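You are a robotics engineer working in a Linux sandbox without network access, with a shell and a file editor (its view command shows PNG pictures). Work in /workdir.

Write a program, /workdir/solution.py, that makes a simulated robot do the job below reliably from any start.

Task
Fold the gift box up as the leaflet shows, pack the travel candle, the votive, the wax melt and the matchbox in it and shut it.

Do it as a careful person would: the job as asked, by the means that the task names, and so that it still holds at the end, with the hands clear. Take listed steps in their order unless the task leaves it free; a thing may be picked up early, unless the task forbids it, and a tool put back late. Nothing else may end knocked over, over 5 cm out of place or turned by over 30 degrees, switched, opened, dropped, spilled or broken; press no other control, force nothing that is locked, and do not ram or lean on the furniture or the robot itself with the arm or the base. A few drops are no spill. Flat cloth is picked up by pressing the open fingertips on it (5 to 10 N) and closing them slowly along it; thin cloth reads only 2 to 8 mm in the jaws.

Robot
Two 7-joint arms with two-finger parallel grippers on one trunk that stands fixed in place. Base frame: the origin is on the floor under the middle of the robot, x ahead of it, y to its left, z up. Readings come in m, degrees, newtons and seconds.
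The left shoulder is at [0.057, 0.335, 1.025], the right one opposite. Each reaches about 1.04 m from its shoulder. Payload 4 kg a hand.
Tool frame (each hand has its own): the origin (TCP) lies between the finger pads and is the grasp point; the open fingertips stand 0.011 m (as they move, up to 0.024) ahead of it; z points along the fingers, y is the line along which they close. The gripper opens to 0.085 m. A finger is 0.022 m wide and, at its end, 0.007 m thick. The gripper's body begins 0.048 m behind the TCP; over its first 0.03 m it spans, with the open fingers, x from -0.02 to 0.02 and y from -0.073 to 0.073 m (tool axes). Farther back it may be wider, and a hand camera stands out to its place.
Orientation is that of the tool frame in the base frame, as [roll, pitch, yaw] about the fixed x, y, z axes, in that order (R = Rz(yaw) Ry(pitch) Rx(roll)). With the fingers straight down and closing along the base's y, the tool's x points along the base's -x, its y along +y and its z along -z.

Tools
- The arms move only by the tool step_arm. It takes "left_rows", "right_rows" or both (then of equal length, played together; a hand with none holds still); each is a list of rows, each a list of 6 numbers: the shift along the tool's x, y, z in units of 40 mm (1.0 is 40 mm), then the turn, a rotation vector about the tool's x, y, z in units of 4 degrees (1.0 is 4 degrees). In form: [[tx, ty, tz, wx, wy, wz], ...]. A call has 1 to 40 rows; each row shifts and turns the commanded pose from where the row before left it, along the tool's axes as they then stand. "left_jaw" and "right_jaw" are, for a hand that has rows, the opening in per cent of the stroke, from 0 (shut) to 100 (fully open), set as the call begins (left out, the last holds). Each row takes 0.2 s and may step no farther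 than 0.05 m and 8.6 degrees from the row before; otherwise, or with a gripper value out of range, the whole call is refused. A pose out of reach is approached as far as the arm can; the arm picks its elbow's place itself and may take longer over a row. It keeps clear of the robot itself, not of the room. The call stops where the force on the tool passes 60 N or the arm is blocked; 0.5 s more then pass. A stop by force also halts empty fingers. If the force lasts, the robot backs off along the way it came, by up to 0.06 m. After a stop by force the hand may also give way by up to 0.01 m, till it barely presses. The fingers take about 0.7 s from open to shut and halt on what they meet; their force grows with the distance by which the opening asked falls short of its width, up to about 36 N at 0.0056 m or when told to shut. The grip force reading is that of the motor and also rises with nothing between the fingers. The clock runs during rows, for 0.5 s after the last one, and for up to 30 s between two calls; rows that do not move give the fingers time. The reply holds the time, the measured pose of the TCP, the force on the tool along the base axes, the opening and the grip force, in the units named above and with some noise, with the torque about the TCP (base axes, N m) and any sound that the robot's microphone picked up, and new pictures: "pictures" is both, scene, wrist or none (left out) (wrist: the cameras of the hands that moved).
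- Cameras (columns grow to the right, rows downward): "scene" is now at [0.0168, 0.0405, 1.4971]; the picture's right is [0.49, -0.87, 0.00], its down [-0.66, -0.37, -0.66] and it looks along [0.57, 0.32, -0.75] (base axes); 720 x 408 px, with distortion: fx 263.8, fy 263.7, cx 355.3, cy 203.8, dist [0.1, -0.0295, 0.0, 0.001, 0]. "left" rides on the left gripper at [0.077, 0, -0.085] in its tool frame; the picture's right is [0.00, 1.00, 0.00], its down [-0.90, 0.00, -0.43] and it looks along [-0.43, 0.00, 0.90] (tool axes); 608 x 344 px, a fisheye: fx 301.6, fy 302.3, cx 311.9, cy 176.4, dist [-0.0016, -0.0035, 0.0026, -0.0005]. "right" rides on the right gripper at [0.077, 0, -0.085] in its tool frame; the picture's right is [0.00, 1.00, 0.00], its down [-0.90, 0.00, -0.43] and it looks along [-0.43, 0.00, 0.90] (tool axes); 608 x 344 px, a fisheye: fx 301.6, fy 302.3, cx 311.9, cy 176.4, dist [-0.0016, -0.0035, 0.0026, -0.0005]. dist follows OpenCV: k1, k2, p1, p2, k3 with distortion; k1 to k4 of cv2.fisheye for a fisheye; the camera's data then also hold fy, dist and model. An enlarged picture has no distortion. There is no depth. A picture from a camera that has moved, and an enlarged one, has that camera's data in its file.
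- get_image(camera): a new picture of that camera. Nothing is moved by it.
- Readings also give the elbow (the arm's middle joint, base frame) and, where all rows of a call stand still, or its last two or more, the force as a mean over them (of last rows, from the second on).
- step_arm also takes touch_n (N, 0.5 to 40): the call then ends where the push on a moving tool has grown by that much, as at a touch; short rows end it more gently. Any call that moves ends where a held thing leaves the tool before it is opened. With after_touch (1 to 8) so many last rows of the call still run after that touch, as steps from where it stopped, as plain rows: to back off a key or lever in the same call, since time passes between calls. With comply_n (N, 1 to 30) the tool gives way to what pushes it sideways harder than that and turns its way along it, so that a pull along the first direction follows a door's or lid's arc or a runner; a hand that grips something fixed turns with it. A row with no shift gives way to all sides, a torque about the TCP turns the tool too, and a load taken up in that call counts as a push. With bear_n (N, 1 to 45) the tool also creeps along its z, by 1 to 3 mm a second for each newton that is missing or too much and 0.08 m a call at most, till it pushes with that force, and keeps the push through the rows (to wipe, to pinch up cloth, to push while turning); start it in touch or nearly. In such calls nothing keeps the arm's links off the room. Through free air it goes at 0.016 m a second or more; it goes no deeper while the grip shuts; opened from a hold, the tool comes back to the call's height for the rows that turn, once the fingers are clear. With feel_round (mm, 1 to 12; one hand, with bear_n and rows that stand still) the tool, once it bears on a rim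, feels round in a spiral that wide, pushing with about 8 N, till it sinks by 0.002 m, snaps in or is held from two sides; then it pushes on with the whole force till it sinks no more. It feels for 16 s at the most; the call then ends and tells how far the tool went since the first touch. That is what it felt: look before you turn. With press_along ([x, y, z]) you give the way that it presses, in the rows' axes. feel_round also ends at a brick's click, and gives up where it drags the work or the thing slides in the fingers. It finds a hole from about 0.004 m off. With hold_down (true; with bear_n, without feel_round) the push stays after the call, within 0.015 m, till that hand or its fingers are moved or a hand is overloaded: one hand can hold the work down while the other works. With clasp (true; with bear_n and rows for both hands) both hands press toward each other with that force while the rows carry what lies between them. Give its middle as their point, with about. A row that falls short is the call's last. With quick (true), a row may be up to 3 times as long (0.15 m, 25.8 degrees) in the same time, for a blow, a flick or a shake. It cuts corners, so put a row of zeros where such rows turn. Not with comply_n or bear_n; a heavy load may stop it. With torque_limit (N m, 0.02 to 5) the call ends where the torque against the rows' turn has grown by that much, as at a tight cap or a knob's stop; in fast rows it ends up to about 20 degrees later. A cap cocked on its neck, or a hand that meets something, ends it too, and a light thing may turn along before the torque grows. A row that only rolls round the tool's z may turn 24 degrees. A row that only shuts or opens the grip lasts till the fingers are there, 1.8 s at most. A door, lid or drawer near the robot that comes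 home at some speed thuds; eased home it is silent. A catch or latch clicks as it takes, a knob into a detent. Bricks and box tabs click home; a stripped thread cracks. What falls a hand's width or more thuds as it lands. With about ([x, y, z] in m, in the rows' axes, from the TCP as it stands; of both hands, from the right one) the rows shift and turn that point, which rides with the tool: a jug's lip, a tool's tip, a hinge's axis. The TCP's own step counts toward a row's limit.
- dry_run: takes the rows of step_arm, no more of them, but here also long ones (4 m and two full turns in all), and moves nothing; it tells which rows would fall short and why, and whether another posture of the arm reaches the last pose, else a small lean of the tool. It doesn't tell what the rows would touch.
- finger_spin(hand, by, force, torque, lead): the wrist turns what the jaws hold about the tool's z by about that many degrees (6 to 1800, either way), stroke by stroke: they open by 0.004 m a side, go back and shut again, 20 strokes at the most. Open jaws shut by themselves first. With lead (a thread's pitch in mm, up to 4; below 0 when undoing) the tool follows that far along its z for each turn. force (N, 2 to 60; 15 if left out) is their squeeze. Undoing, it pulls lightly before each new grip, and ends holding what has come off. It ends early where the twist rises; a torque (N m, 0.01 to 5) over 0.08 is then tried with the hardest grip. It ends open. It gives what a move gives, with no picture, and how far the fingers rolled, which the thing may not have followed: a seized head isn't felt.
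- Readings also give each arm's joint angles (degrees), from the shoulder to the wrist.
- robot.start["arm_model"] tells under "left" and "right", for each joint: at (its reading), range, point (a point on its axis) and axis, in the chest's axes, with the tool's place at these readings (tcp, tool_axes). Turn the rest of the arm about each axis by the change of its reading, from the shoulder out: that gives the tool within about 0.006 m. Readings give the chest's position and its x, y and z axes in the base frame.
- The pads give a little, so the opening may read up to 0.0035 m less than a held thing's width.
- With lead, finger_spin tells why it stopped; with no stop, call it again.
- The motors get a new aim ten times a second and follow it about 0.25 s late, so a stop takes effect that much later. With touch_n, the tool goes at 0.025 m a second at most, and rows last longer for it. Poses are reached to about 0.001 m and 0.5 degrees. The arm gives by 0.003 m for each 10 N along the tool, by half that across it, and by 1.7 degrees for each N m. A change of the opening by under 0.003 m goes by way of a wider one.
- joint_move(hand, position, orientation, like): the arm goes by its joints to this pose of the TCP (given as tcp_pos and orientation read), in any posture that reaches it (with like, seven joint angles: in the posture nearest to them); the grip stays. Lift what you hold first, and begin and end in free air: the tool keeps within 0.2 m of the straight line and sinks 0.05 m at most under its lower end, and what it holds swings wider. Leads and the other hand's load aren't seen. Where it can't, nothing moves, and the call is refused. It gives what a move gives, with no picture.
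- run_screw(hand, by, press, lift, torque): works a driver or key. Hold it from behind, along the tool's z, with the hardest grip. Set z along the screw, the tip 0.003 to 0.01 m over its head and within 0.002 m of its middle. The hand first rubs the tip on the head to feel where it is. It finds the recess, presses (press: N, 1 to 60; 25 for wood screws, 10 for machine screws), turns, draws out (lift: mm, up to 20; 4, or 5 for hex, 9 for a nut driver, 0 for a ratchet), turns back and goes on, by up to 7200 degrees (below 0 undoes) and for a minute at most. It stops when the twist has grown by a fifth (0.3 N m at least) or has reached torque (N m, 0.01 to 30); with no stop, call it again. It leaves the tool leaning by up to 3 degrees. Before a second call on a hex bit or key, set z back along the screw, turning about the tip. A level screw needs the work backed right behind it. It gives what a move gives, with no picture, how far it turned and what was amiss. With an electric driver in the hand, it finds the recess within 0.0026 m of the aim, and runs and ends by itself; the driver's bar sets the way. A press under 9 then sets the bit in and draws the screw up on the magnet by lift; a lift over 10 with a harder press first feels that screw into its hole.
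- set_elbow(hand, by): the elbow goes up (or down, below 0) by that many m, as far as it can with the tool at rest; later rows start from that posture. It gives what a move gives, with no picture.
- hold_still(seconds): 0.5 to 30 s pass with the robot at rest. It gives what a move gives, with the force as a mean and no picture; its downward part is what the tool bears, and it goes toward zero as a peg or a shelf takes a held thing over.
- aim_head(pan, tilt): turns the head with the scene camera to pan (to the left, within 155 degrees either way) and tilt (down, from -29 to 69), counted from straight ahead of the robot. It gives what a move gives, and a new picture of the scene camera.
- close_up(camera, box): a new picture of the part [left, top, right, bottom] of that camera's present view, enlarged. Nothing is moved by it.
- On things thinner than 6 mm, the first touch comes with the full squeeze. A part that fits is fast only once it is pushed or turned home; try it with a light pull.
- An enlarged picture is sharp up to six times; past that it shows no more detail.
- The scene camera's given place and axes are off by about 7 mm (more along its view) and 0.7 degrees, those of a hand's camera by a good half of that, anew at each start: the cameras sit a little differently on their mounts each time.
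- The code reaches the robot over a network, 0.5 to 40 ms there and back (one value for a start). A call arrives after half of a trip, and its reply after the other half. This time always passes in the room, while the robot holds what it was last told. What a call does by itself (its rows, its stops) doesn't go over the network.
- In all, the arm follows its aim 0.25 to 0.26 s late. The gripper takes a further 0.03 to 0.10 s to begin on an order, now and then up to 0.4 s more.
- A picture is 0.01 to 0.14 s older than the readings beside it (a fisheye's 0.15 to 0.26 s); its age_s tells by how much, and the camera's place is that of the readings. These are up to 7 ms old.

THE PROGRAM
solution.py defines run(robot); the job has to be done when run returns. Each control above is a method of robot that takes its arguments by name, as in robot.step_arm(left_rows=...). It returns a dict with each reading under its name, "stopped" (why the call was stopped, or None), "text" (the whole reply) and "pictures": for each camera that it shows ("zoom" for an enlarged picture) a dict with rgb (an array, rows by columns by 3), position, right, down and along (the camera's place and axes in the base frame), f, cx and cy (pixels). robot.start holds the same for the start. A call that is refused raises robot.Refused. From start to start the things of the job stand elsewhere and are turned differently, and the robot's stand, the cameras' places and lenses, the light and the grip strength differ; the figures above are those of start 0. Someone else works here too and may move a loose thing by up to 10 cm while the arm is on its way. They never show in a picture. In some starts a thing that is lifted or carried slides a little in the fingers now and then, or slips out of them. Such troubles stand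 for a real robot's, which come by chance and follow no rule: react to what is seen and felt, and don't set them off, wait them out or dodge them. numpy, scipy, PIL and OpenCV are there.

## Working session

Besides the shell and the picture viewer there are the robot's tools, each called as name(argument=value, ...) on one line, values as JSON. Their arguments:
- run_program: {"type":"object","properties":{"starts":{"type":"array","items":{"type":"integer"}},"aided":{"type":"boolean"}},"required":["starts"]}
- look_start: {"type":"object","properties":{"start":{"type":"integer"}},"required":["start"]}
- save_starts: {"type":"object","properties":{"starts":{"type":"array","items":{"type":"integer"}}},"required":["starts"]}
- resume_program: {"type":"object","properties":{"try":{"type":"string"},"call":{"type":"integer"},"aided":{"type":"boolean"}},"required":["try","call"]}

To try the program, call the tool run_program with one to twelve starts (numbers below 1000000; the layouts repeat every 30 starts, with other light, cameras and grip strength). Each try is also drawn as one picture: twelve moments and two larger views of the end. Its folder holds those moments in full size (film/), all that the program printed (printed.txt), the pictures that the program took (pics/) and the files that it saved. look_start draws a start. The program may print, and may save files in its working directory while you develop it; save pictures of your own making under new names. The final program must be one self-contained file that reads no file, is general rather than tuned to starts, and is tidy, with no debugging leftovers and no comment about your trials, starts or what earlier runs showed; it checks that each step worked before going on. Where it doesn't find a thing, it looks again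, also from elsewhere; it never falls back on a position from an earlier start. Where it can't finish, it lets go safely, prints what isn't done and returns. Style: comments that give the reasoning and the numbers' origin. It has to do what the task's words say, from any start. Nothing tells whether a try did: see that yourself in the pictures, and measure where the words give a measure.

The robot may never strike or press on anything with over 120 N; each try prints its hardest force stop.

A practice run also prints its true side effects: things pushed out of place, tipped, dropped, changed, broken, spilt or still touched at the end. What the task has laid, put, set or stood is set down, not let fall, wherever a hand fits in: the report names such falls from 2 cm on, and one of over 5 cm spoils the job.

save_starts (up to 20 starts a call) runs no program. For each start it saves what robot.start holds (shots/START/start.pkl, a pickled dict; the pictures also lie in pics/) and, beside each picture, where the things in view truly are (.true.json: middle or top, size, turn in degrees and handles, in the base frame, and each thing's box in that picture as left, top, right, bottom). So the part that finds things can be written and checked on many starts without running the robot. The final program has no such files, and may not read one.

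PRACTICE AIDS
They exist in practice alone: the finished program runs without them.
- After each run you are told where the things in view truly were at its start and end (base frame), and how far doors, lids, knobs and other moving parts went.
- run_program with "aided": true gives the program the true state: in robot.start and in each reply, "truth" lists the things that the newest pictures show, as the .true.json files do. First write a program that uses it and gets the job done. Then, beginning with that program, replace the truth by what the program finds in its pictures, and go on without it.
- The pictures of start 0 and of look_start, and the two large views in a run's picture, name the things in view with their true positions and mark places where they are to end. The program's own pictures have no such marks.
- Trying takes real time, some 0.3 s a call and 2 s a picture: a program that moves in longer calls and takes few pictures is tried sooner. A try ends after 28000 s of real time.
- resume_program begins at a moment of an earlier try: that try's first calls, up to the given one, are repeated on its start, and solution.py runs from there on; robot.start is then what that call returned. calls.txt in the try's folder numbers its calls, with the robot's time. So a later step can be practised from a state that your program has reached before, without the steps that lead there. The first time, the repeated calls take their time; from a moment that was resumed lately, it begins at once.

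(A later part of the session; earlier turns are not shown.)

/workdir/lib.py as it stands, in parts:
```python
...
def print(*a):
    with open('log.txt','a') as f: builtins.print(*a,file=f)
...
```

View /workdir/pics/m.png

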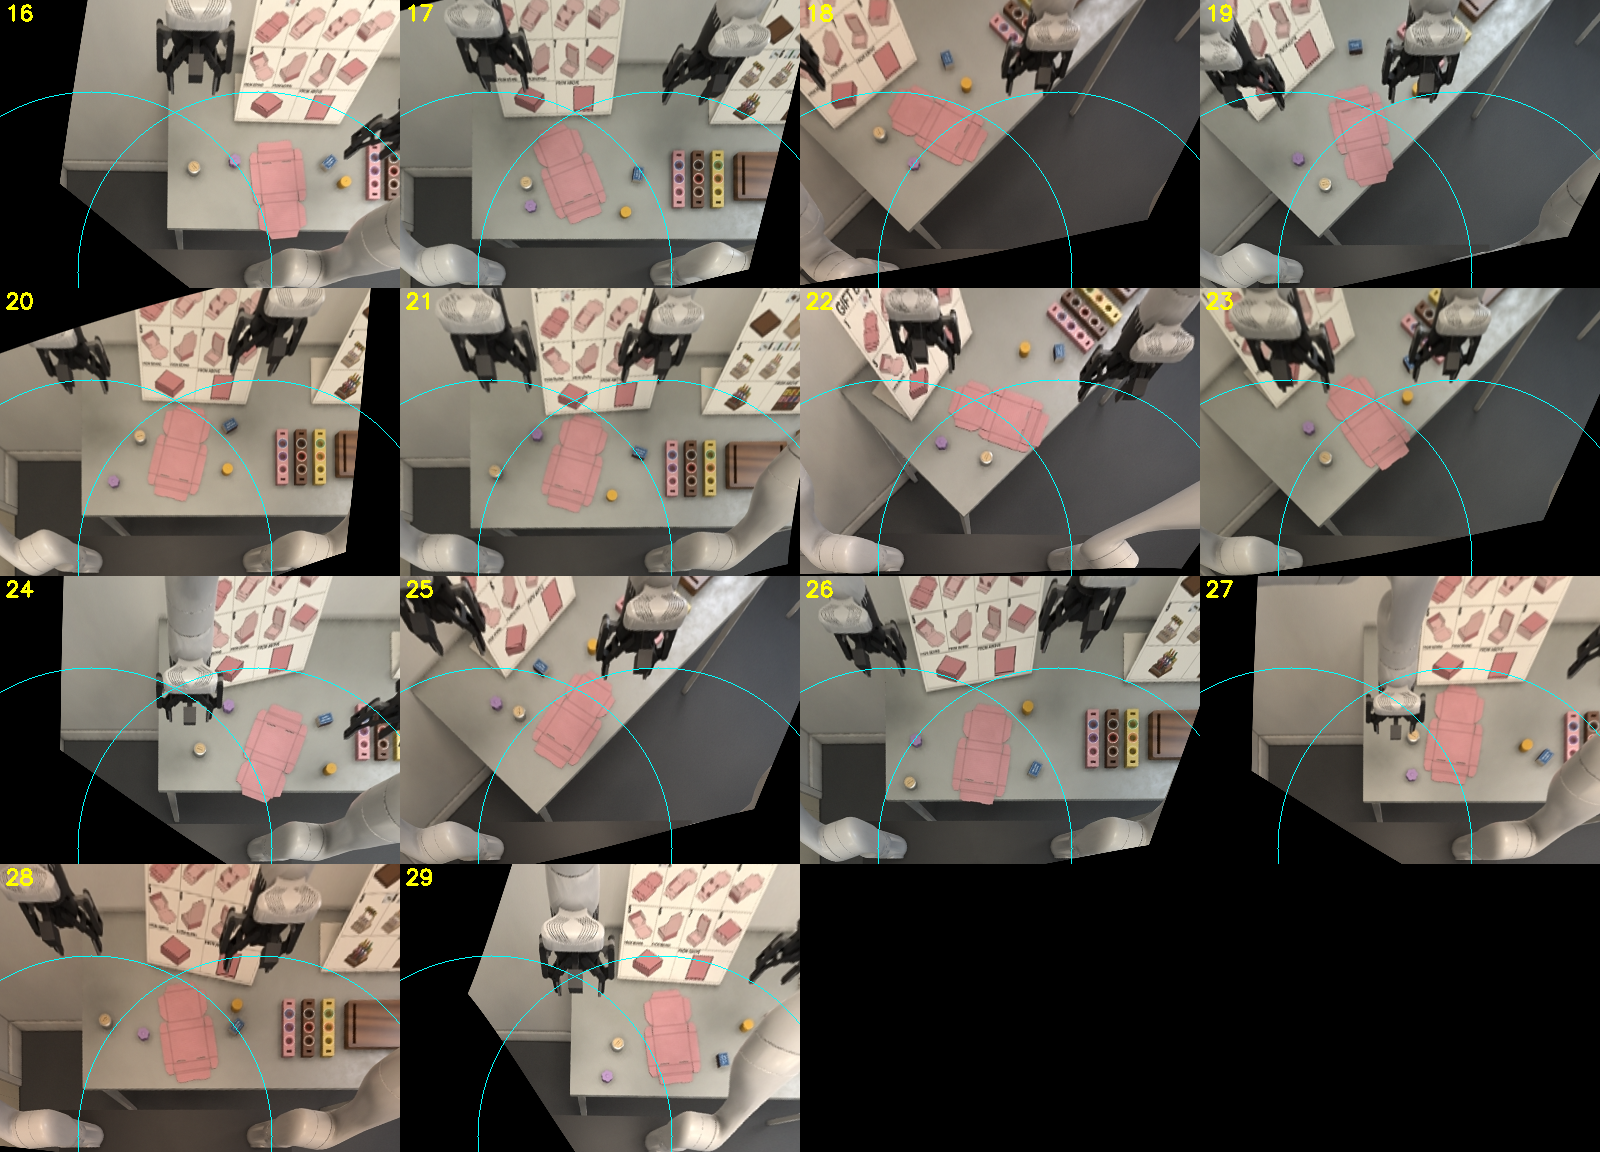

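```bash
cd /workdir && mkdir -p src && python3 - <<'E'
# rectified view of the flat blank, for the outline
import pickle,json,glob,numpy as np,cv2
from top import proj
for i in (1,5,12,22):
    T=json.load(open(f'shots/{i}/pics/000_scene.true.json'))['things']
    print(i,[(t['name'],t.get('size'),t.get('foot_top_z')) for t in T if t['name'] in('gift box','travel candle','votive','wax melt','matchbox')])
print(json.load(open('runs/004_start3/pics/008_left.json')).keys())
print([ (f,) for f in sorted(glob.glob('runs/004_start3/pics/*.json'))])
E
python3 - <<'E'
from PIL import Image
fs=['/workdir/runs/004_start3/pics/%s.png'%n for n in ('007_zoom','008_left','009_left','010_left')]
W=Image.new('RGB',(1440,760))
for i,f in enumerate(fs): W.paste(Image.open(f),(720*(i%2),411*(i//2)))
W.save('/workdir/pics/m.png')
E
```

```text
1 [('gift box', [0.143, 0.128, 0.003], [0.74, 0.743]), ('travel candle', [0.048, 0.048, 0.026], [0.74, 0.766]), ('votive', [0.041, 0.041, 0.028], [0.74, 0.768]), ('wax melt', [0.046, 0.042, 0.018], [0.74, 0.758]), ('matchbox', [0.053, 0.036, 0.017], [0.74, 0.757])]
5 [('gift box', [0.143, 0.128, 0.003], [0.74, 0.743]), ('travel candle', [0.048, 0.048, 0.026], [0.74, 0.766]), ('votive', [0.041, 0.041, 0.028], [0.74, 0.768]), ('wax melt', [0.046, 0.042, 0.018], [0.74, 0.758]), ('matchbox', [0.053, 0.036, 0.017], [0.74, 0.757])]
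12 [('gift box', [0.143, 0.128, 0.003], [0.74, 0.743]), ('travel candle', [0.048, 0.048, 0.026], [0.74, 0.766]), ('votive', [0.041, 0.041, 0.028], [0.74, 0.768]), ('wax melt', [0.046, 0.042, 0.018], [0.74, 0.758]), ('matchbox', [0.053, 0.036, 0.017], [0.74, 0.757])]
22 [('gift box', [0.143, 0.128, 0.003], [0.74, 0.743]), ('travel candle', [0.048, 0.048, 0.026], [0.74, 0.766]), ('votive', [0.041, 0.041, 0.028], [0.74, 0.768]), ('wax melt', [0.046, 0.042, 0.018], [0.74, 0.758]), ('matchbox', [0.053, 0.036, 0.017], [0.74, 0.757])]
dict_keys(['position', 'right', 'down', 'along', 'f', 'cx', 'cy', 'fy', 'dist', 'model', 'age_s'])
[('runs/004_start3/pics/000_left.json',), ('runs/004_start3/pics/000_right.json',), ('runs/004_start3/pics/000_scene.json',), ('runs/004_start3/pics/002_scene.json',), ('runs/004_start3/pics/003_zoom.json',), ('runs/004_start3/pics/004_zoom.json',), ('runs/004_start3/pics/005_zoom.json',), ('runs/004_start3/pics/006_zoom.json',), ('runs/004_start3/pics/007_zoom.json',), ('runs/004_start3/pics/008_left.json',), ('runs/004_start3/pics/008_scene.json',), ('runs/004_start3/pics/009_left.json',), ('runs/004_start3/pics/009_scene.json',), ('runs/004_start3/pics/010_left.json',), ('runs/004_start3/pics/010_scene.json',)]
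```

View /workdir/pics/m.png

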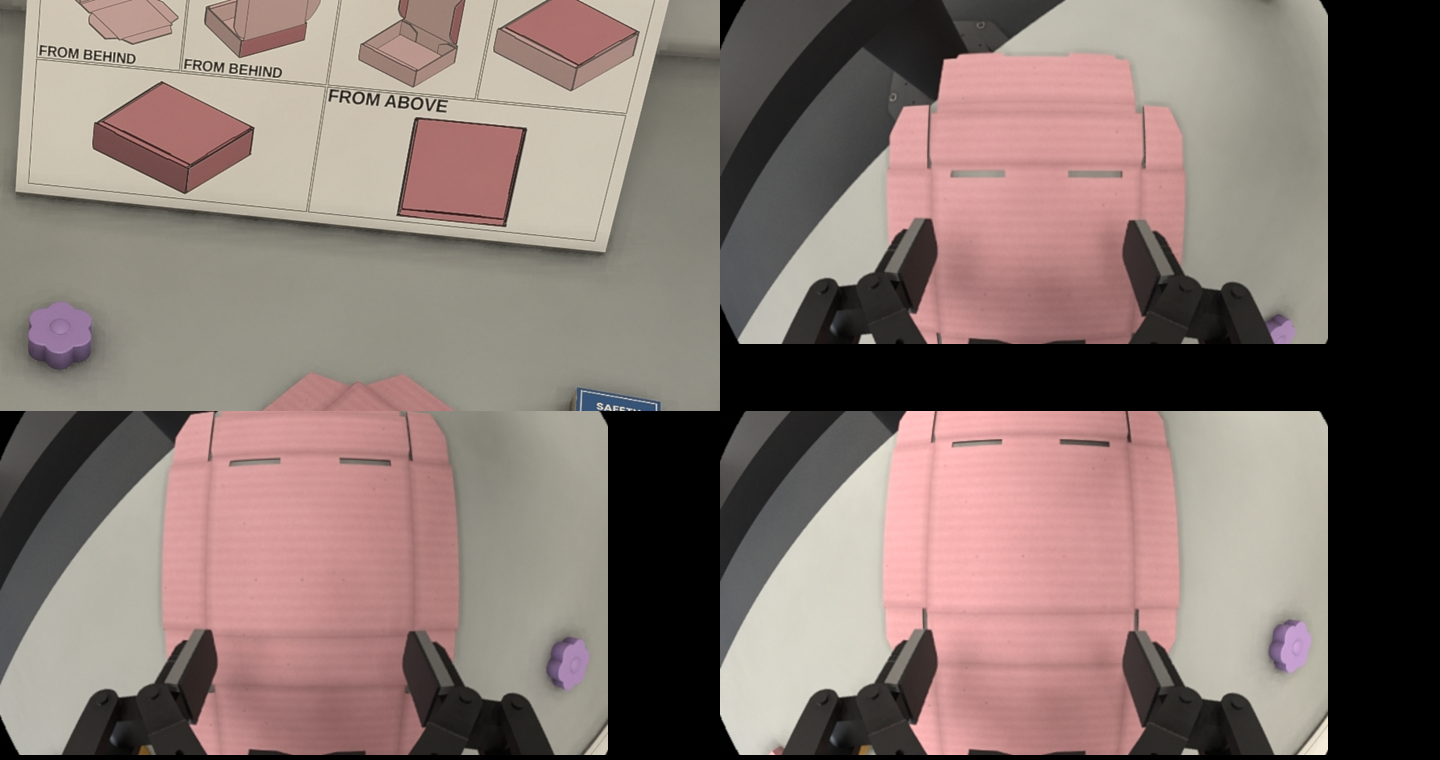

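```bash
cd /workdir; ls; ls src; cat lib.py
```

```text
L
M
e1.py
e2.py
full.py
kin.py
lib.py
mont.py
pics
runs
shots
solution.py
src
start0
top.py
import numpy as np
from scipy.spatial.transform import Rotation as Rot
np.set_printoptions(suppress=True, precision=1, linewidth=200)
import builtins
def print(*a):
    with open('log.txt','a') as f: builtins.print(*a,file=f)
def rx(a): return Rot.from_euler('x',a,degrees=True).as_matrix()
def ry(a): return Rot.from_euler('y',a,degrees=True).as_matrix()
def rz(a): return Rot.from_euler('z',a,degrees=True).as_matrix()
def V(*a): return np.array(a,float)
def unit(v): v=np.array(v,float); return v/np.linalg.norm(v)
def tipz(w):
    y=37-(85.4-w)/2
    return 11+np.sqrt(57.5**2-y*y)-44
def frame(z,y):
    z=unit(z); y=np.array(y,float); y=unit(y-z*(y@z)); return np.column_stack([np.cross(y,z),y,z])
def framex(z,x):
    z=unit(z); x=np.array(x,float); x=unit(x-z*(x@z)); return np.column_stack([x,np.cross(z,x),z])
class Bot:
    """all in mm"""
    def __init__(s,robot):
        s.robot=robot; s.r=robot.start; s.cmd={h:s.meas(h) for h in ('left','right')}
        s.w={h:s.r[h+'_gripper_width']*1000 for h in s.cmd}
        s.T={}; s.fresh={}; s.take(s.r); s.n=0
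        s.scene=(s.r.get('pictures') or {}).get('scene')
        if s.scene is None or 'gift box' not in s.T: s.scene=s.look()['pictures']['scene']
    def take(s,r):
        tr=r.get('truth')
        if tr:
            if isinstance(tr,dict): tr=tr.get('things',tr)
            s.fresh={t['name']:t for t in tr}
            s.T.update(s.fresh)
    def setbox(s):
        b=s.T['gift box']; s.o=V(b['centre'][0]*1000,b['centre'][1]*1000,740); s.B=rz(b['yaw'])
    def meas(s,h):
        return np.array(s.r[h+'_tcp_pos'],float)*1000, Rot.from_euler('xyz',s.r[h+'_orientation'],degrees=True).as_matrix()
    def sync(s,h): s.cmd[h]=s.meas(h)
    def P(s,p,R,w=0,off=(0,0,0)):
        """tool pose from the fingertip point p and axes R in box frame"""
        Rw=s.B@R
        return s.o+s.B@V(*p)-Rw@(V(0,0,tipz(w))+V(*off)),Rw
    def tip(s,h):
        p,R=s.meas(h); return s.B.T@(p+R[:,2]*tipz(s.r[h+'_gripper_width']*1000)-s.o)
    def force(s,h): return s.B.T@V(*s.r.get(h+'_mean force',s.r[h+'_wrist_force']))
    def move(s,left=None,right=None,lw=None,rw=None,step=30,rstep=7,wait=0,**kw):
        ways={h:(w if isinstance(w,list) else [w]) for h,w in (('left',left),('right',right)) if w is not None}
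        m=max(len(w) for w in ways.values())
        rows={h:[] for h in ways}; cur={h:s.cmd[h] for h in ways}; track={h:[] for h in ways}
        for i in range(m):
            tg={h:w[min(i,len(w)-1)] for h,w in ways.items()}
            n=1
            for h in ways:
                n=max(n,int(np.ceil(np.linalg.norm(tg[h][0]-cur[h][0])/step-1e-6)),int(np.ceil(np.degrees(Rot.from_matrix(cur[h][1].T@tg[h][1]).magnitude())/rstep-1e-6)))
            for h in ways:
                p,R=cur[h]; rv=Rot.from_matrix(R.T@tg[h][1]).as_rotvec(); d=(tg[h][0]-p)/n
                for k in range(n):
                    rows[h].append([float(x) for x in list(R.T@d/40)+list(np.degrees(rv)/n/4)])
                    R=R@Rot.from_rotvec(rv/n).as_matrix(); p=p+d; track[h].append((p,R))
                cur[h]=tg[h]
        for h in ways: rows[h]+=[[0.]*6]*wait; track[h]+=[cur[h]]*wait
        N=len(rows[h]); pics=kw.pop('pictures','none')
        for a in range(0,N,40):
            args=dict(kw); args['pictures']=pics if a+40>=N else 'none'
            for h in ways: args[h+'_rows']=rows[h][a:a+40]
            for h,w in (('left',lw),('right',rw)):
                if w is not None: args[h+'_jaw']=float(np.clip(w/0.85,0,100)); s.w[h]=w
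            s.r=s.robot.step_arm(**args); s.n+=1; s.take(s.r)
            short='out of reach' in s.r['text']
            if s.r['stopped'] or short:
                print('  STOP',(s.r['stopped'] or '')[:70],[l for l in s.r['text'].split('\n') if 'reach' in l])
                for h in ways:
                    pm,Rm=s.meas(h); pts=[s.cmd[h]]+track[h][a:a+40]; best=None
                    for (p0,R0),(p1,R1) in zip(pts,pts[1:]):
                        d=p1-p0; t=np.clip((pm-p0)@d/max(d@d,1e-9),0,1); q=p0+t*d
                        Rq=R0@Rot.from_rotvec(t*Rot.from_matrix(R0.T@R1).as_rotvec()).as_matrix()
                        e=np.linalg.norm(q-pm)+50*Rot.from_matrix(Rq.T@Rm).magnitude()
                        if best is None or e<best[0]: best=(e,q,Rq)
                    s.cmd[h]=(best[1],best[2]) if best[0]<4 else (pm,Rm)
                break
            if 'bear_n' in kw:
                for h in ways:
                    p,R=track[h][min(a+40,N)-1]; d=R@unit(kw.get('press_along',[0,0,1]))
                    s.cmd[h]=(p+d*((s.meas(h)[0]-p)@d),R)
                continue
            for h in ways: s.cmd[h]=track[h][min(a+40,N)-1]
        for l in s.r['text'].split('\n'):
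            if 'sound' in l or 'heard' in l or 'click' in l: print('  SOUND',l)
        return s.r
    def settle(s,*hs):
        tg={h:s.cmd[h] for h in hs}
        for h in hs: s.sync(h)
        s.move(**tg)
    def look(s,cam='scene'):
        r=s.robot.get_image(camera=cam); s.n+=1; s.take(r); return r
    def zoom(s,c=(0,0,20),half=150,cam='scene'):
        P=s.scene; d=(s.o+s.B@V(*c))/1000-P['position']
        z=d@P['along']; u=P['cx']+P['f']*(d@P['right'])/z; v=P['cy']+P['f']*(d@P['down'])/z; k=P['f']*half/1000/z
        r=s.robot.close_up(camera='scene',box=[int(u-k),int(v-k*.6),int(u+k),int(v+k*.6)]); s.n+=1; s.take(r); return r
    def ang(s,tag=''):
        b=s.fresh.get('gift box')
        t=' '.join(f"{''.join(w[0] for w in n[9:].split()).upper()}={v['now']:.0f}" for n,v in sorted(s.fresh.items()) if 'now' in v)
        if b: t+=f" | box {s.B.T@(V(*b['centre'])*1000-s.o)} yaw {b['yaw']} tilt {b['tilt']}"
        print(f'[{s.n}]',tag,t)
    def st(s,tag=''):
        print(f'[{s.n}]',tag,'L',s.tip('left'),s.force('left'),'R',s.tip('right'),s.force('right'))
    def along(s,h,d): return [float(x) for x in s.cmd[h][1].T@s.B@unit(d)]
    def shift(s,h,d): return (s.cmd[h][0]+s.B@V(*d),s.cmd[h][1])
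    def hold(s,h,n=15,d=(0,0,-1),reach=15):
        s.move(**{h:s.shift(h,V(*d)*reach)},touch_n=3,step=2)
        s.move(**{h:s.cmd[h]},wait=6,bear_n=n,hold_down=True,press_along=s.along(h,d))
def tool(tilt,lean,cam):
    """tool leaning by tilt from the vertical toward azimuth lean (body side), camera side toward azimuth cam"""
    t,l,c=np.radians([tilt,lean,cam])
    ax=V(-np.sin(l),np.cos(l),0)
    return Rot.from_rotvec(ax*t).as_matrix()@framex([0,0,-1],[np.cos(c),np.sin(c),0])

UP=V(0,0,1)
def az(d): return np.degrees(np.arctan2(d[1],d[0]))
def other(h): return 'left' if h=='right' else 'right'
def go(b,h,way,w=None,**kw):
    if w is not None: kw[h[0]+'w']=w
    return b.move(**{h:way},**kw)
def lift(b,h,dz=70):
    go(b,h,b.shift(h,(0,0,dz)),step=15)
def catch(b,h,H,o,L,R,F=10,top=65,ht=7):
    """H hinge point, o outward; leaves the flap at about top degrees"""
    go(b,h,[b.P(H+o*(L+ht+5)+UP*50,R),b.P(H+o*(L+ht+5)+UP*6,R)],w=0,wait=1)
    go(b,h,b.shift(h,(0,0,-12)),touch_n=3,step=2)
    go(b,h,b.shift(h,-o*5),bear_n=2,press_along=b.along(h,-UP),step=1,wait=1)
    go(b,h,b.cmd[h],bear_n=F,press_along=b.along(h,-o),wait=6); b.st('push')
    p0=b.cmd[h]
    way=[(p0[0]+b.B@(-o*(L*(1-np.cos(t))+1)+UP*L*np.sin(t)),p0[1]) for t in np.radians(np.arange(5,top+1,5))]
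    go(b,h,way); b.st('up')
def side(b,h,sx):
    o=V(sx,0,0); H=V(sx*71.5,0,0); R=tool(0,0,-90)
    def T(x,z): return b.P((sx*x,0,z),R)
    catch(b,h,H,o,35,R,top=55)
    go(b,h,[T(85.5,24),T(62,20),T(53,13),T(50,-3)],step=5,wait=3); b.st('over')
    go(b,h,[T(50,12),T(62,28),T(80,40),T(100,44)],step=10); resync(b,h)

def resync(b,h):
    e=b.B.T@(b.meas(h)[0]-b.cmd[h][0]); print('   resync',h,e)
    b.cmd[h]=(b.meas(h)[0],b.cmd[h][1])
def ear(b,h,sx,sy):
    R=tool(0,0,-90)
    def P(x,y,z): return b.P((sx*x,sy*y,z),R)
    go(b,h,[P(115,56,46),P(115,58,8)],step=25)
    way=[P(74-r*np.sin(a),60.7+r*np.cos(a),z) for a,r,z in zip(np.radians([-68,-48,-30,-14,0,11,22,35,50,68,86,104,122,138]),[39,36,35.5,35.5,35.5,36,36.5,37,37,37,37,37,37,37,37],[7,7,7,7,7,7,7,7,8,9,10,10,10,10,10])]
    go(b,h,way,step=14); b.st('swept')
    go(b,h,[P(38,38,14),P(30,45,48)],step=20)
def nudge(b,h,sx):
    R=tool(0,0,-90)
    def T(x,z): return b.P((sx*x,0,z),R)
    go(b,h,[T(105,48),T(100,15)],step=30)
    go(b,h,[T(86,15),T(92,15),T(100,15)],step=4)
def see(b,tag,c=(0,-60,20),half=130):
    b.st(tag); b.zoom(c,half); b.ang()



def front(b,h):
    R=tool(0,0,-90); o=V(0,-1,0)
    def T(y,z,w=0): return b.P((0,y,z),R,w)
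    def C(y,z): return T(y-11,z)
    catch(b,h,V(0,-102,0),o,37,R,top=70,ht=11)
    go(b,h,[C(-133,32),C(-148,20),C(-148,5)],step=12); resync(b,h); see(b,'back'); b.setbox()
    go(b,h,[C(-132,5),C(-125,15),C(-114,31),C(-100,44),C(-88,51)],step=10,wait=1); b.st('45')
    go(b,h,[C(-73,56),C(-58,57),C(-45,54)],step=8,wait=1)
    go(b,h,[C(-40,48),C(-38,42),C(-38,37)],step=6,wait=1)
    R=tool(0,0,0 if h=='right' else 180); g=other(h)
    def T(y,z,w=0): return b.P((22,y,z),R,w)
    go(b,h,[b.P((0,-47,37),R)],rstep=8.5,wait=1); see(b,'spun')
    R0=R
    def T(y,z,w=0,x=0): return b.P((x,y,z),R,w)
    w=30
    go(b,h,[T(-53,37,w),T(-53,26,w),T(-53,15,w)],w=w,step=4,wait=1); see(b,'15')
    go(b,h,[T(-60.7,12,8)],w=8,step=3,wait=3); print(b.r[h+'_gripper_width'],b.r[h+'_gripper_force']); see(b,'pinch')
    lift(b,g,60); resync(b,g)
    RP=tool(35,180,-90)
    go(b,g,[b.P((-60,0,70),RP),b.P((-52,-59,56),RP)]); see(b,'presser')
    go(b,g,b.shift(g,(0,0,-20)),touch_n=3,step=2); b.st('touch')
    for F in (15,25,40):
        go(b,g,b.cmd[g],wait=6,bear_n=F,press_along=b.along(g,-UP)); print(b.r['text'][-300:]); see(b,'press')
    lift(b,g,40)
    go(b,h,b.cmd[h],w=30,wait=2)
    lift(b,h); go(b,h,b.shift(h,(120,0,0))); see(b,'free')
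def press(b,g,p,R,n=28):
    go(b,g,b.P(V(*p)+UP*10,R))
    go(b,g,b.shift(g,(0,0,-15)),touch_n=3,step=2)
    go(b,g,b.cmd[g],wait=6,bear_n=n,comply_n=1,hold_down=True,press_along=b.along(g,-UP))
def crease(b,h,H,o,L,R,ht=11,end=172,r=19):
    catch(b,h,H,o,L,R,top=60,ht=ht)
    def C(a,r,dz=0):
        a=np.radians(a); n=o*np.sin(a)-UP*np.cos(a)
        return b.P(H+UP*(1.5+dz)+(o*np.cos(a)+UP*np.sin(a))*r+n*1.5+o*ht,R)
    way=[C(a,r) for a in np.arange(80,end,15)]+[C(end,r,-7)]
    go(b,h,way,step=6,wait=2); b.st('over')
    go(b,h,[C(150,r+4),C(120,r+12),C(100,r+22)],step=12); resync(b,h)
import numpy as np
from scipy.spatial.transform import Rotation as Rot
SH=np.array([60.,335.,1025.]); UPPER,FORE,HANDL=421.,314.5,309.5
LIM=np.array([175,126,175,145,175,117,175.])
MIR=np.diag([1.,-1,1])
def Rz(a): c,s=np.cos(a),np.sin(a); return np.array([[c,-s,0],[s,c,0],[0,0,1]])
def Ry(a): c,s=np.cos(a),np.sin(a); return np.array([[c,0,s],[0,1,0],[-s,0,c]])
def fk(h,q):
    q=np.radians(q); A=Rz(-q[0])@Ry(q[1]); E=SH+A[:,2]*UPPER
    A=A@Rz(q[2])@Ry(q[3]); W=E+A[:,2]*FORE; A=A@Rz(q[4])@Ry(q[5])@Rz(q[6]+np.pi); p=W+A[:,2]*HANDL
    if h=='right': return MIR@p,MIR@A@MIR,MIR@E,MIR@W
    return p,A,E,W
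def swivel(h,q):
    p,R,E,W=fk('left',q); n=W-SH; n/=np.linalg.norm(n); u=np.array([0,0,1.])-n*n[2]; u/=np.linalg.norm(u); v=np.cross(u,n)
    return np.degrees(np.arctan2((E-SH)@v,(E-SH)@u))

def wrap(a): return (a+180)%360-180
def ik(h,p,R,psi):
    """joint angles, elbow, wrist for swivel psi (outward positive); None out of reach"""
    if h=='right': p,R=MIR@p,MIR@R@MIR
    W=p-R[:,2]*HANDL; d=np.linalg.norm(W-SH)
    if d>UPPER+FORE-1: return None
    n=(W-SH)/d; u=np.array([0,0,1.])-n*n[2]; u/=np.linalg.norm(u); v=np.cross(u,n)
    a=(UPPER**2-FORE**2+d*d)/(2*d); s=np.radians(psi)
    E=SH+n*a+np.sqrt(max(UPPER**2-a*a,0))*(u*np.cos(s)+v*np.sin(s))
    e=(E-SH)/UPPER; f=(W-E)/FORE
    q1=-np.arctan2(e[1],e[0]); q2=np.arccos(e[2]); A=Rz(-q1)@Ry(q2); g=A.T@f
    q3=np.arctan2(g[1],g[0]); q4=np.arccos(np.clip(g[2],-1,1)); A=A@Rz(q3)@Ry(q4); g=A.T@R[:,2]
    q5=np.arctan2(g[1],g[0]); q6=np.arccos(np.clip(g[2],-1,1)); A=(A@Rz(q5)@Ry(q6)).T@R
    q=wrap(np.degrees([q1,q2,q3,q4,q5,q6,np.arctan2(A[1,0],A[0,0])-np.pi]))
    return (q,MIR@E,MIR@W) if h=='right' else (q,E,W)
def params(h,p,R,q7=0):
    z=R[:,2]; lean=-z[:2]; tilt=np.degrees(np.arccos(np.clip(-z[2],-1,1))); l=az(lean)
    x=(tool(tilt,l,0).T@R)[:,0]; cam=-az(x)
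    W=p-z*HANDL; head=az(W-(SH if h=='left' else MIR@SH))
    return tilt*V(np.cos(np.radians(l)),np.sin(np.radians(l))),head+(k:=q7*(1 if h=='right' else -1))+wrap(cam-head-k)
def via(b,h,tg,n=6):
    (p0,R0),(p1,R1)=b.cmd[h],tg; l0,c0=params(h,p0,R0,b.r[h+'_joint angles'][6]); l1,c1=params(h,p1,R1); way=[]
    for t in np.arange(1,n+1)/n:
        l=l0+(l1-l0)*t; way.append((p0+(p1-p0)*t,tool(np.linalg.norm(l),az(l),c0+(c1-c0)*t)))
    print('  via',h,(ik(h,p1,R1,0) or [None])[0])
    return way
def travel(b,lw=None,rw=None,**tg):
    b.move(**{h:via(b,h,t) for h,t in tg.items()},lw=lw,rw=rw,step=45,rstep=8.5)
def crease(b,h,H,o,L,R,ht=11,end=172,r=18,F=18):
    catch(b,h,H,o,L,R,F=F,top=50,ht=ht)
    def X(u,z): return b.P(H+o*(u+ht)+UP*z,R)
    go(b,h,[X(L+4,18),X(L+F*.7+4,6)],step=10); resync(b,h); b.zoom(H,100); b.ang('caught')
    def C(a,r,dz=0):
        a=np.radians(a); return X(r*np.cos(a)+1.5*np.sin(a),1.5+dz+r*np.sin(a)-1.5*np.cos(a))
    go(b,h,[X(L+2,3),X(L-4,5),X(L*.55,11),X(L*.2,15)],step=6); b.st('second')
    way=[C(a,r) for a in np.arange(100,end,15)]+[C(end,r,-7)]
    go(b,h,way,step=6,wait=2); b.st('over')
    go(b,h,[C(150,r+4),C(120,r+12),C(100,r+22)],step=12); resync(b,h)
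def lidpt(B,L,d,off=1.5):
    B,f=np.radians([B,B+L])
    return 64.2+34.9*np.cos(B)+d*np.cos(f)+off*np.sin(f),1.5+34.9*np.sin(B)+d*np.sin(f)-off*np.cos(f)
```

```bash
cd /workdir; cat kin.py; echo ------; cat full.py; echo ------; cat e1.py; echo -----; cat top.py; echo ----; cat L M mont.py
```

```text
import numpy as np
from scipy.spatial.transform import Rotation as Rot
SH=np.array([60.,335.,1025.]); UPPER,FORE,HANDL=421.,314.5,309.5
LIM=np.array([175,126,175,145,175,117,175.])
MIR=np.diag([1.,-1,1])
def Rz(a): c,s=np.cos(a),np.sin(a); return np.array([[c,-s,0],[s,c,0],[0,0,1]])
def Ry(a): c,s=np.cos(a),np.sin(a); return np.array([[c,0,s],[0,1,0],[-s,0,c]])
def fk(h,q):
    q=np.radians(q); A=Rz(-q[0])@Ry(q[1]); E=SH+A[:,2]*UPPER
    A=A@Rz(q[2])@Ry(q[3]); W=E+A[:,2]*FORE; A=A@Rz(q[4])@Ry(q[5])@Rz(q[6]+np.pi); p=W+A[:,2]*HANDL
    if h=='right': return MIR@p,MIR@A@MIR,MIR@E,MIR@W
    return p,A,E,W
def swivel(h,q):
    p,R,E,W=fk('left',q); n=W-SH; n/=np.linalg.norm(n); u=np.array([0,0,1.])-n*n[2]; u/=np.linalg.norm(u); v=np.cross(u,n)
    return np.degrees(np.arctan2((E-SH)@v,(E-SH)@u))

def wrap(a): return (a+180)%360-180
def ik(h,p,R,psi):
    """joint angles, elbow, wrist for swivel psi (outward positive); None out of reach"""
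    if h=='right': p,R=MIR@p,MIR@R@MIR
    W=p-R[:,2]*HANDL; d=np.linalg.norm(W-SH)
    if d>UPPER+FORE-1: return None
    n=(W-SH)/d; u=np.array([0,0,1.])-n*n[2]; u/=np.linalg.norm(u); v=np.cross(u,n)
    a=(UPPER**2-FORE**2+d*d)/(2*d); s=np.radians(psi)
    E=SH+n*a+np.sqrt(max(UPPER**2-a*a,0))*(u*np.cos(s)+v*np.sin(s))
    e=(E-SH)/UPPER; f=(W-E)/FORE
    q1=-np.arctan2(e[1],e[0]); q2=np.arccos(e[2]); A=Rz(-q1)@Ry(q2); g=A.T@f
    q3=np.arctan2(g[1],g[0]); q4=np.arccos(np.clip(g[2],-1,1)); A=A@Rz(q3)@Ry(q4); g=A.T@R[:,2]
    q5=np.arctan2(g[1],g[0]); q6=np.arccos(np.clip(g[2],-1,1)); A=(A@Rz(q5)@Ry(q6)).T@R
    q=wrap(np.degrees([q1,q2,q3,q4,q5,q6,np.arctan2(A[1,0],A[0,0])-np.pi]))
    return (q,MIR@E,MIR@W) if h=='right' else (q,E,W)
------
def press(b,g,p,R,n=28):
    go(b,g,b.P(V(*p)+UP*10,R))
    go(b,g,b.shift(g,(0,0,-15)),touch_n=3,step=2)
    go(b,g,b.cmd[g],wait=6,bear_n=n,comply_n=1,hold_down=True,press_along=b.along(g,-UP))
def run(robot):
    b=Bot(robot); b.setbox()
    for h,sx in (('right',1),('left',-1)):
        g=other(h); RH=tool(28,90+90*sx,-90 if sx>0 else 0)
        b.move(**{g:b.P((-32*sx,0,70),RH),h:b.P((125*sx,0,80),tool(0,0,-90))},lw=0,rw=0,step=45)
        press(b,g,(-32*sx,0,2),RH)
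        side(b,h,sx)
        for sy in (-1,1):
            ear(b,h,sx,sy)
        nudge(b,h,sx)
        go(b,h,b.P((125*sx,0,80),tool(0,0,-90)))
        lift(b,g); resync(b,g)
        b.zoom((0,0,20),150); b.ang('ears'); b.setbox()
    RH=tool(28,140,-90)
    b.move(left=b.P((-18,38,70),RH),right=b.P((100,-100,90),tool(0,0,-90)))
    press(b,'left',(-18,38,2),RH)
    front(b,'right')
------
def run(robot):
    b=Bot(robot); b.setbox()
    lift(b,'left',30); lift(b,'right',30)
    g,h='left','right'; R=tool(0,0,180); RH=tool(28,-160,110)
    travel(b,right=b.P((170,0,110),R),rw=0)
    b.r=robot.set_elbow(hand=h,by=0.3)
    travel(b,**{g:b.P((15,5,80),RH),h:b.P((0,255,70),R)})
    press(b,g,(15,5,2),RH)
    catch(b,h,V(0,99.1,0),V(0,1,0),144.4,R,F=4,top=55)
    def X(y,z,w=0): return b.P((0,y+7,z),R)
    go(b,h,[X(205,105),X(232,80),X(250,60)],step=15); resync(b,h); see(b,'caught',(0,150,40),200)
    w=50
    def G(y,z,w=w): return b.P((0,y-w/2,z),R,w)
    go(b,h,[G(255,90)],w=w)
    go(b,h,[G(245,60),G(245,26)],step=20); see(b,'behind',(0,150,40),200)
    def A(B,L,dz=18):
        y,z=lidpt(B,L,144.4); return G(y,z-dz)
    go(b,h,[A(4,20),A(10,32),A(10,44),A(10,55)],step=12); see(b,'65',(0,150,60),220)
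    y,z=lidpt(10,55,118)
    def F(y,z): return b.P((0,y,z+8),R,3)
    go(b,h,F(y,z),w=0,step=6,wait=3); see(b,'grip',(0,150,60),220); print(b.r[h+'_gripper_width'])
    for B,L in ((25,40),(45,30),(70,25),(92,15)):
        go(b,h,F(*lidpt(B,L,118,0)),step=12,wait=1); see(b,str((B,L)),(0,100,80),240)
    for B,L in ((70,10),(45,10),(20,10),(0,0)):
        go(b,h,F(*lidpt(B,L,118,0)),step=12,wait=1); see(b,str((B,L)),(0,100,80),240)
    go(b,g,b.shift(g,(0,20,50)),step=8,wait=2); see(b,'let',(0,60,40),240)
    go(b,g,b.shift(g,(-30,20,70)),step=15,wait=2); see(b,'let',(0,60,40),240)
-----
import pickle,json,numpy as np,cv2,sys
def proj(P,X):
    d=X-np.array(P['position']); c=np.stack([d@P['right'],d@P['down'],d@P['along']],-1)
    x,y=c[...,0]/c[...,2],c[...,1]/c[...,2]; k=P.get('dist'); r2=x*x+y*y
    if k is not None and P.get('model')=='fisheye':
        r=np.sqrt(r2)+1e-9; t=np.arctan2(r*np.abs(c[...,2]),c[...,2]); s=t*(1+k[0]*t**2+k[1]*t**4+k[2]*t**6+k[3]*t**8)/r*np.sign(c[...,2]); x,y=x*s,y*s
    elif k is not None:
        s=1+k[0]*r2+k[1]*r2**2+k[4]*r2**3; x,y=x*s+2*k[2]*x*y+k[3]*(r2+2*x*x),y*s+k[2]*(r2+2*y*y)+2*k[3]*x*y; x=np.where((r2>3)|(c[...,2]<0),99,x)
    return P['cx']+P['f']*x,P['cy']+P.get('fy',P['f'])*y
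if __name__=='__main__':
  ids=[int(a) for a in sys.argv[1:]]; ims=[]
  for i in ids:
    s=pickle.load(open(f'shots/{i}/start.pkl','rb')); P=s['pictures']['scene']
    res=0.004; xs=np.arange(1.15,0,-res); ys=np.arange(0.7,-0.9,-res)
    X=np.stack(list(np.meshgrid(xs,ys,indexing='ij'))+[np.full((len(xs),len(ys)),0.74)],-1)
    u,v=proj(P,X); im=cv2.remap(np.array(P['rgb']),u.astype('f'),v.astype('f'),cv2.INTER_LINEAR)
    def px(x,y): return int((0.7-y)/res),int((1.15-x)/res)
    for sy in(1,-1): cv2.circle(im,px(0.06,0.335*sy),int(0.725/res),(0,255,255),1)
    cv2.putText(im,str(i),(5,20),0,0.7,(255,255,0),2); ims.append(im)
  while len(ims)%4: ims.append(ims[0]*0)
  cv2.imwrite('pics/m.png',np.vstack([np.hstack(ims[i:i+4]) for i in range(0,len(ims),4)])[...,::-1])
----
#!/bin/bash
# usage: L [start]  -> log of newest run (of that start)
if [ -n "$1" ]; then d=$(ls -d /workdir/runs/*_start$1 | tail -1); else d=$(ls -dt /workdir/runs/* | head -1); fi
echo $d; grep -v 'STOP.*changed' $d/log.txt; tail -n 8 $d/printed.txt
#!/bin/bash
/workdir/L $1 | sed 's/ IW=9.//;s/ LBE=8.//;s/ RBE=8.//;s/ FW=[89].//;s/ [LR]S=8.//g;s/ WT=8.//;s/ [LR]FE=[89].//g' | grep -v via
import sys,glob,os
from PIL import Image, ImageDraw
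# usage: mont.py run pattern cols width [first last]
run=max(glob.glob('/workdir/runs/*'),key=os.path.getmtime) if sys.argv[1]=='l' else sorted(glob.glob('/workdir/runs/*_start'+sys.argv[1]))[-1]
pats=sys.argv[2].split(','); cols=int(sys.argv[3]); w=int(sys.argv[4])
fs=sorted(f for p in pats for f in glob.glob(run+'/pics/*'+p+'.png') if not os.path.basename(f).startswith('000'))
if len(sys.argv)>5:
    fs=[f for f in fs if int(sys.argv[5])<=int(os.path.basename(f).split('_')[0])<=int(sys.argv[6])]
h=int(w*0.57); W=Image.new('RGB',(w*cols,h*((len(fs)+cols-1)//cols)))
for i,f in enumerate(fs):
    m=Image.open(f).convert('RGB'); m.thumbnail((w,h),Image.LANCZOS) if m.width>w else None
    if m.width<w*0.9 and m.height<h*0.9: k=min(w/m.width,h/m.height); m=m.resize((int(m.width*k),int(m.height*k)),Image.LANCZOS)
    ImageDraw.Draw(m).text((4,4),os.path.basename(f)[:-4],fill='yellow'); W.paste(m,(w*(i%cols),h*(i//cols)))
W.save('/workdir/pics/m.png'); print(run,len(fs))
```

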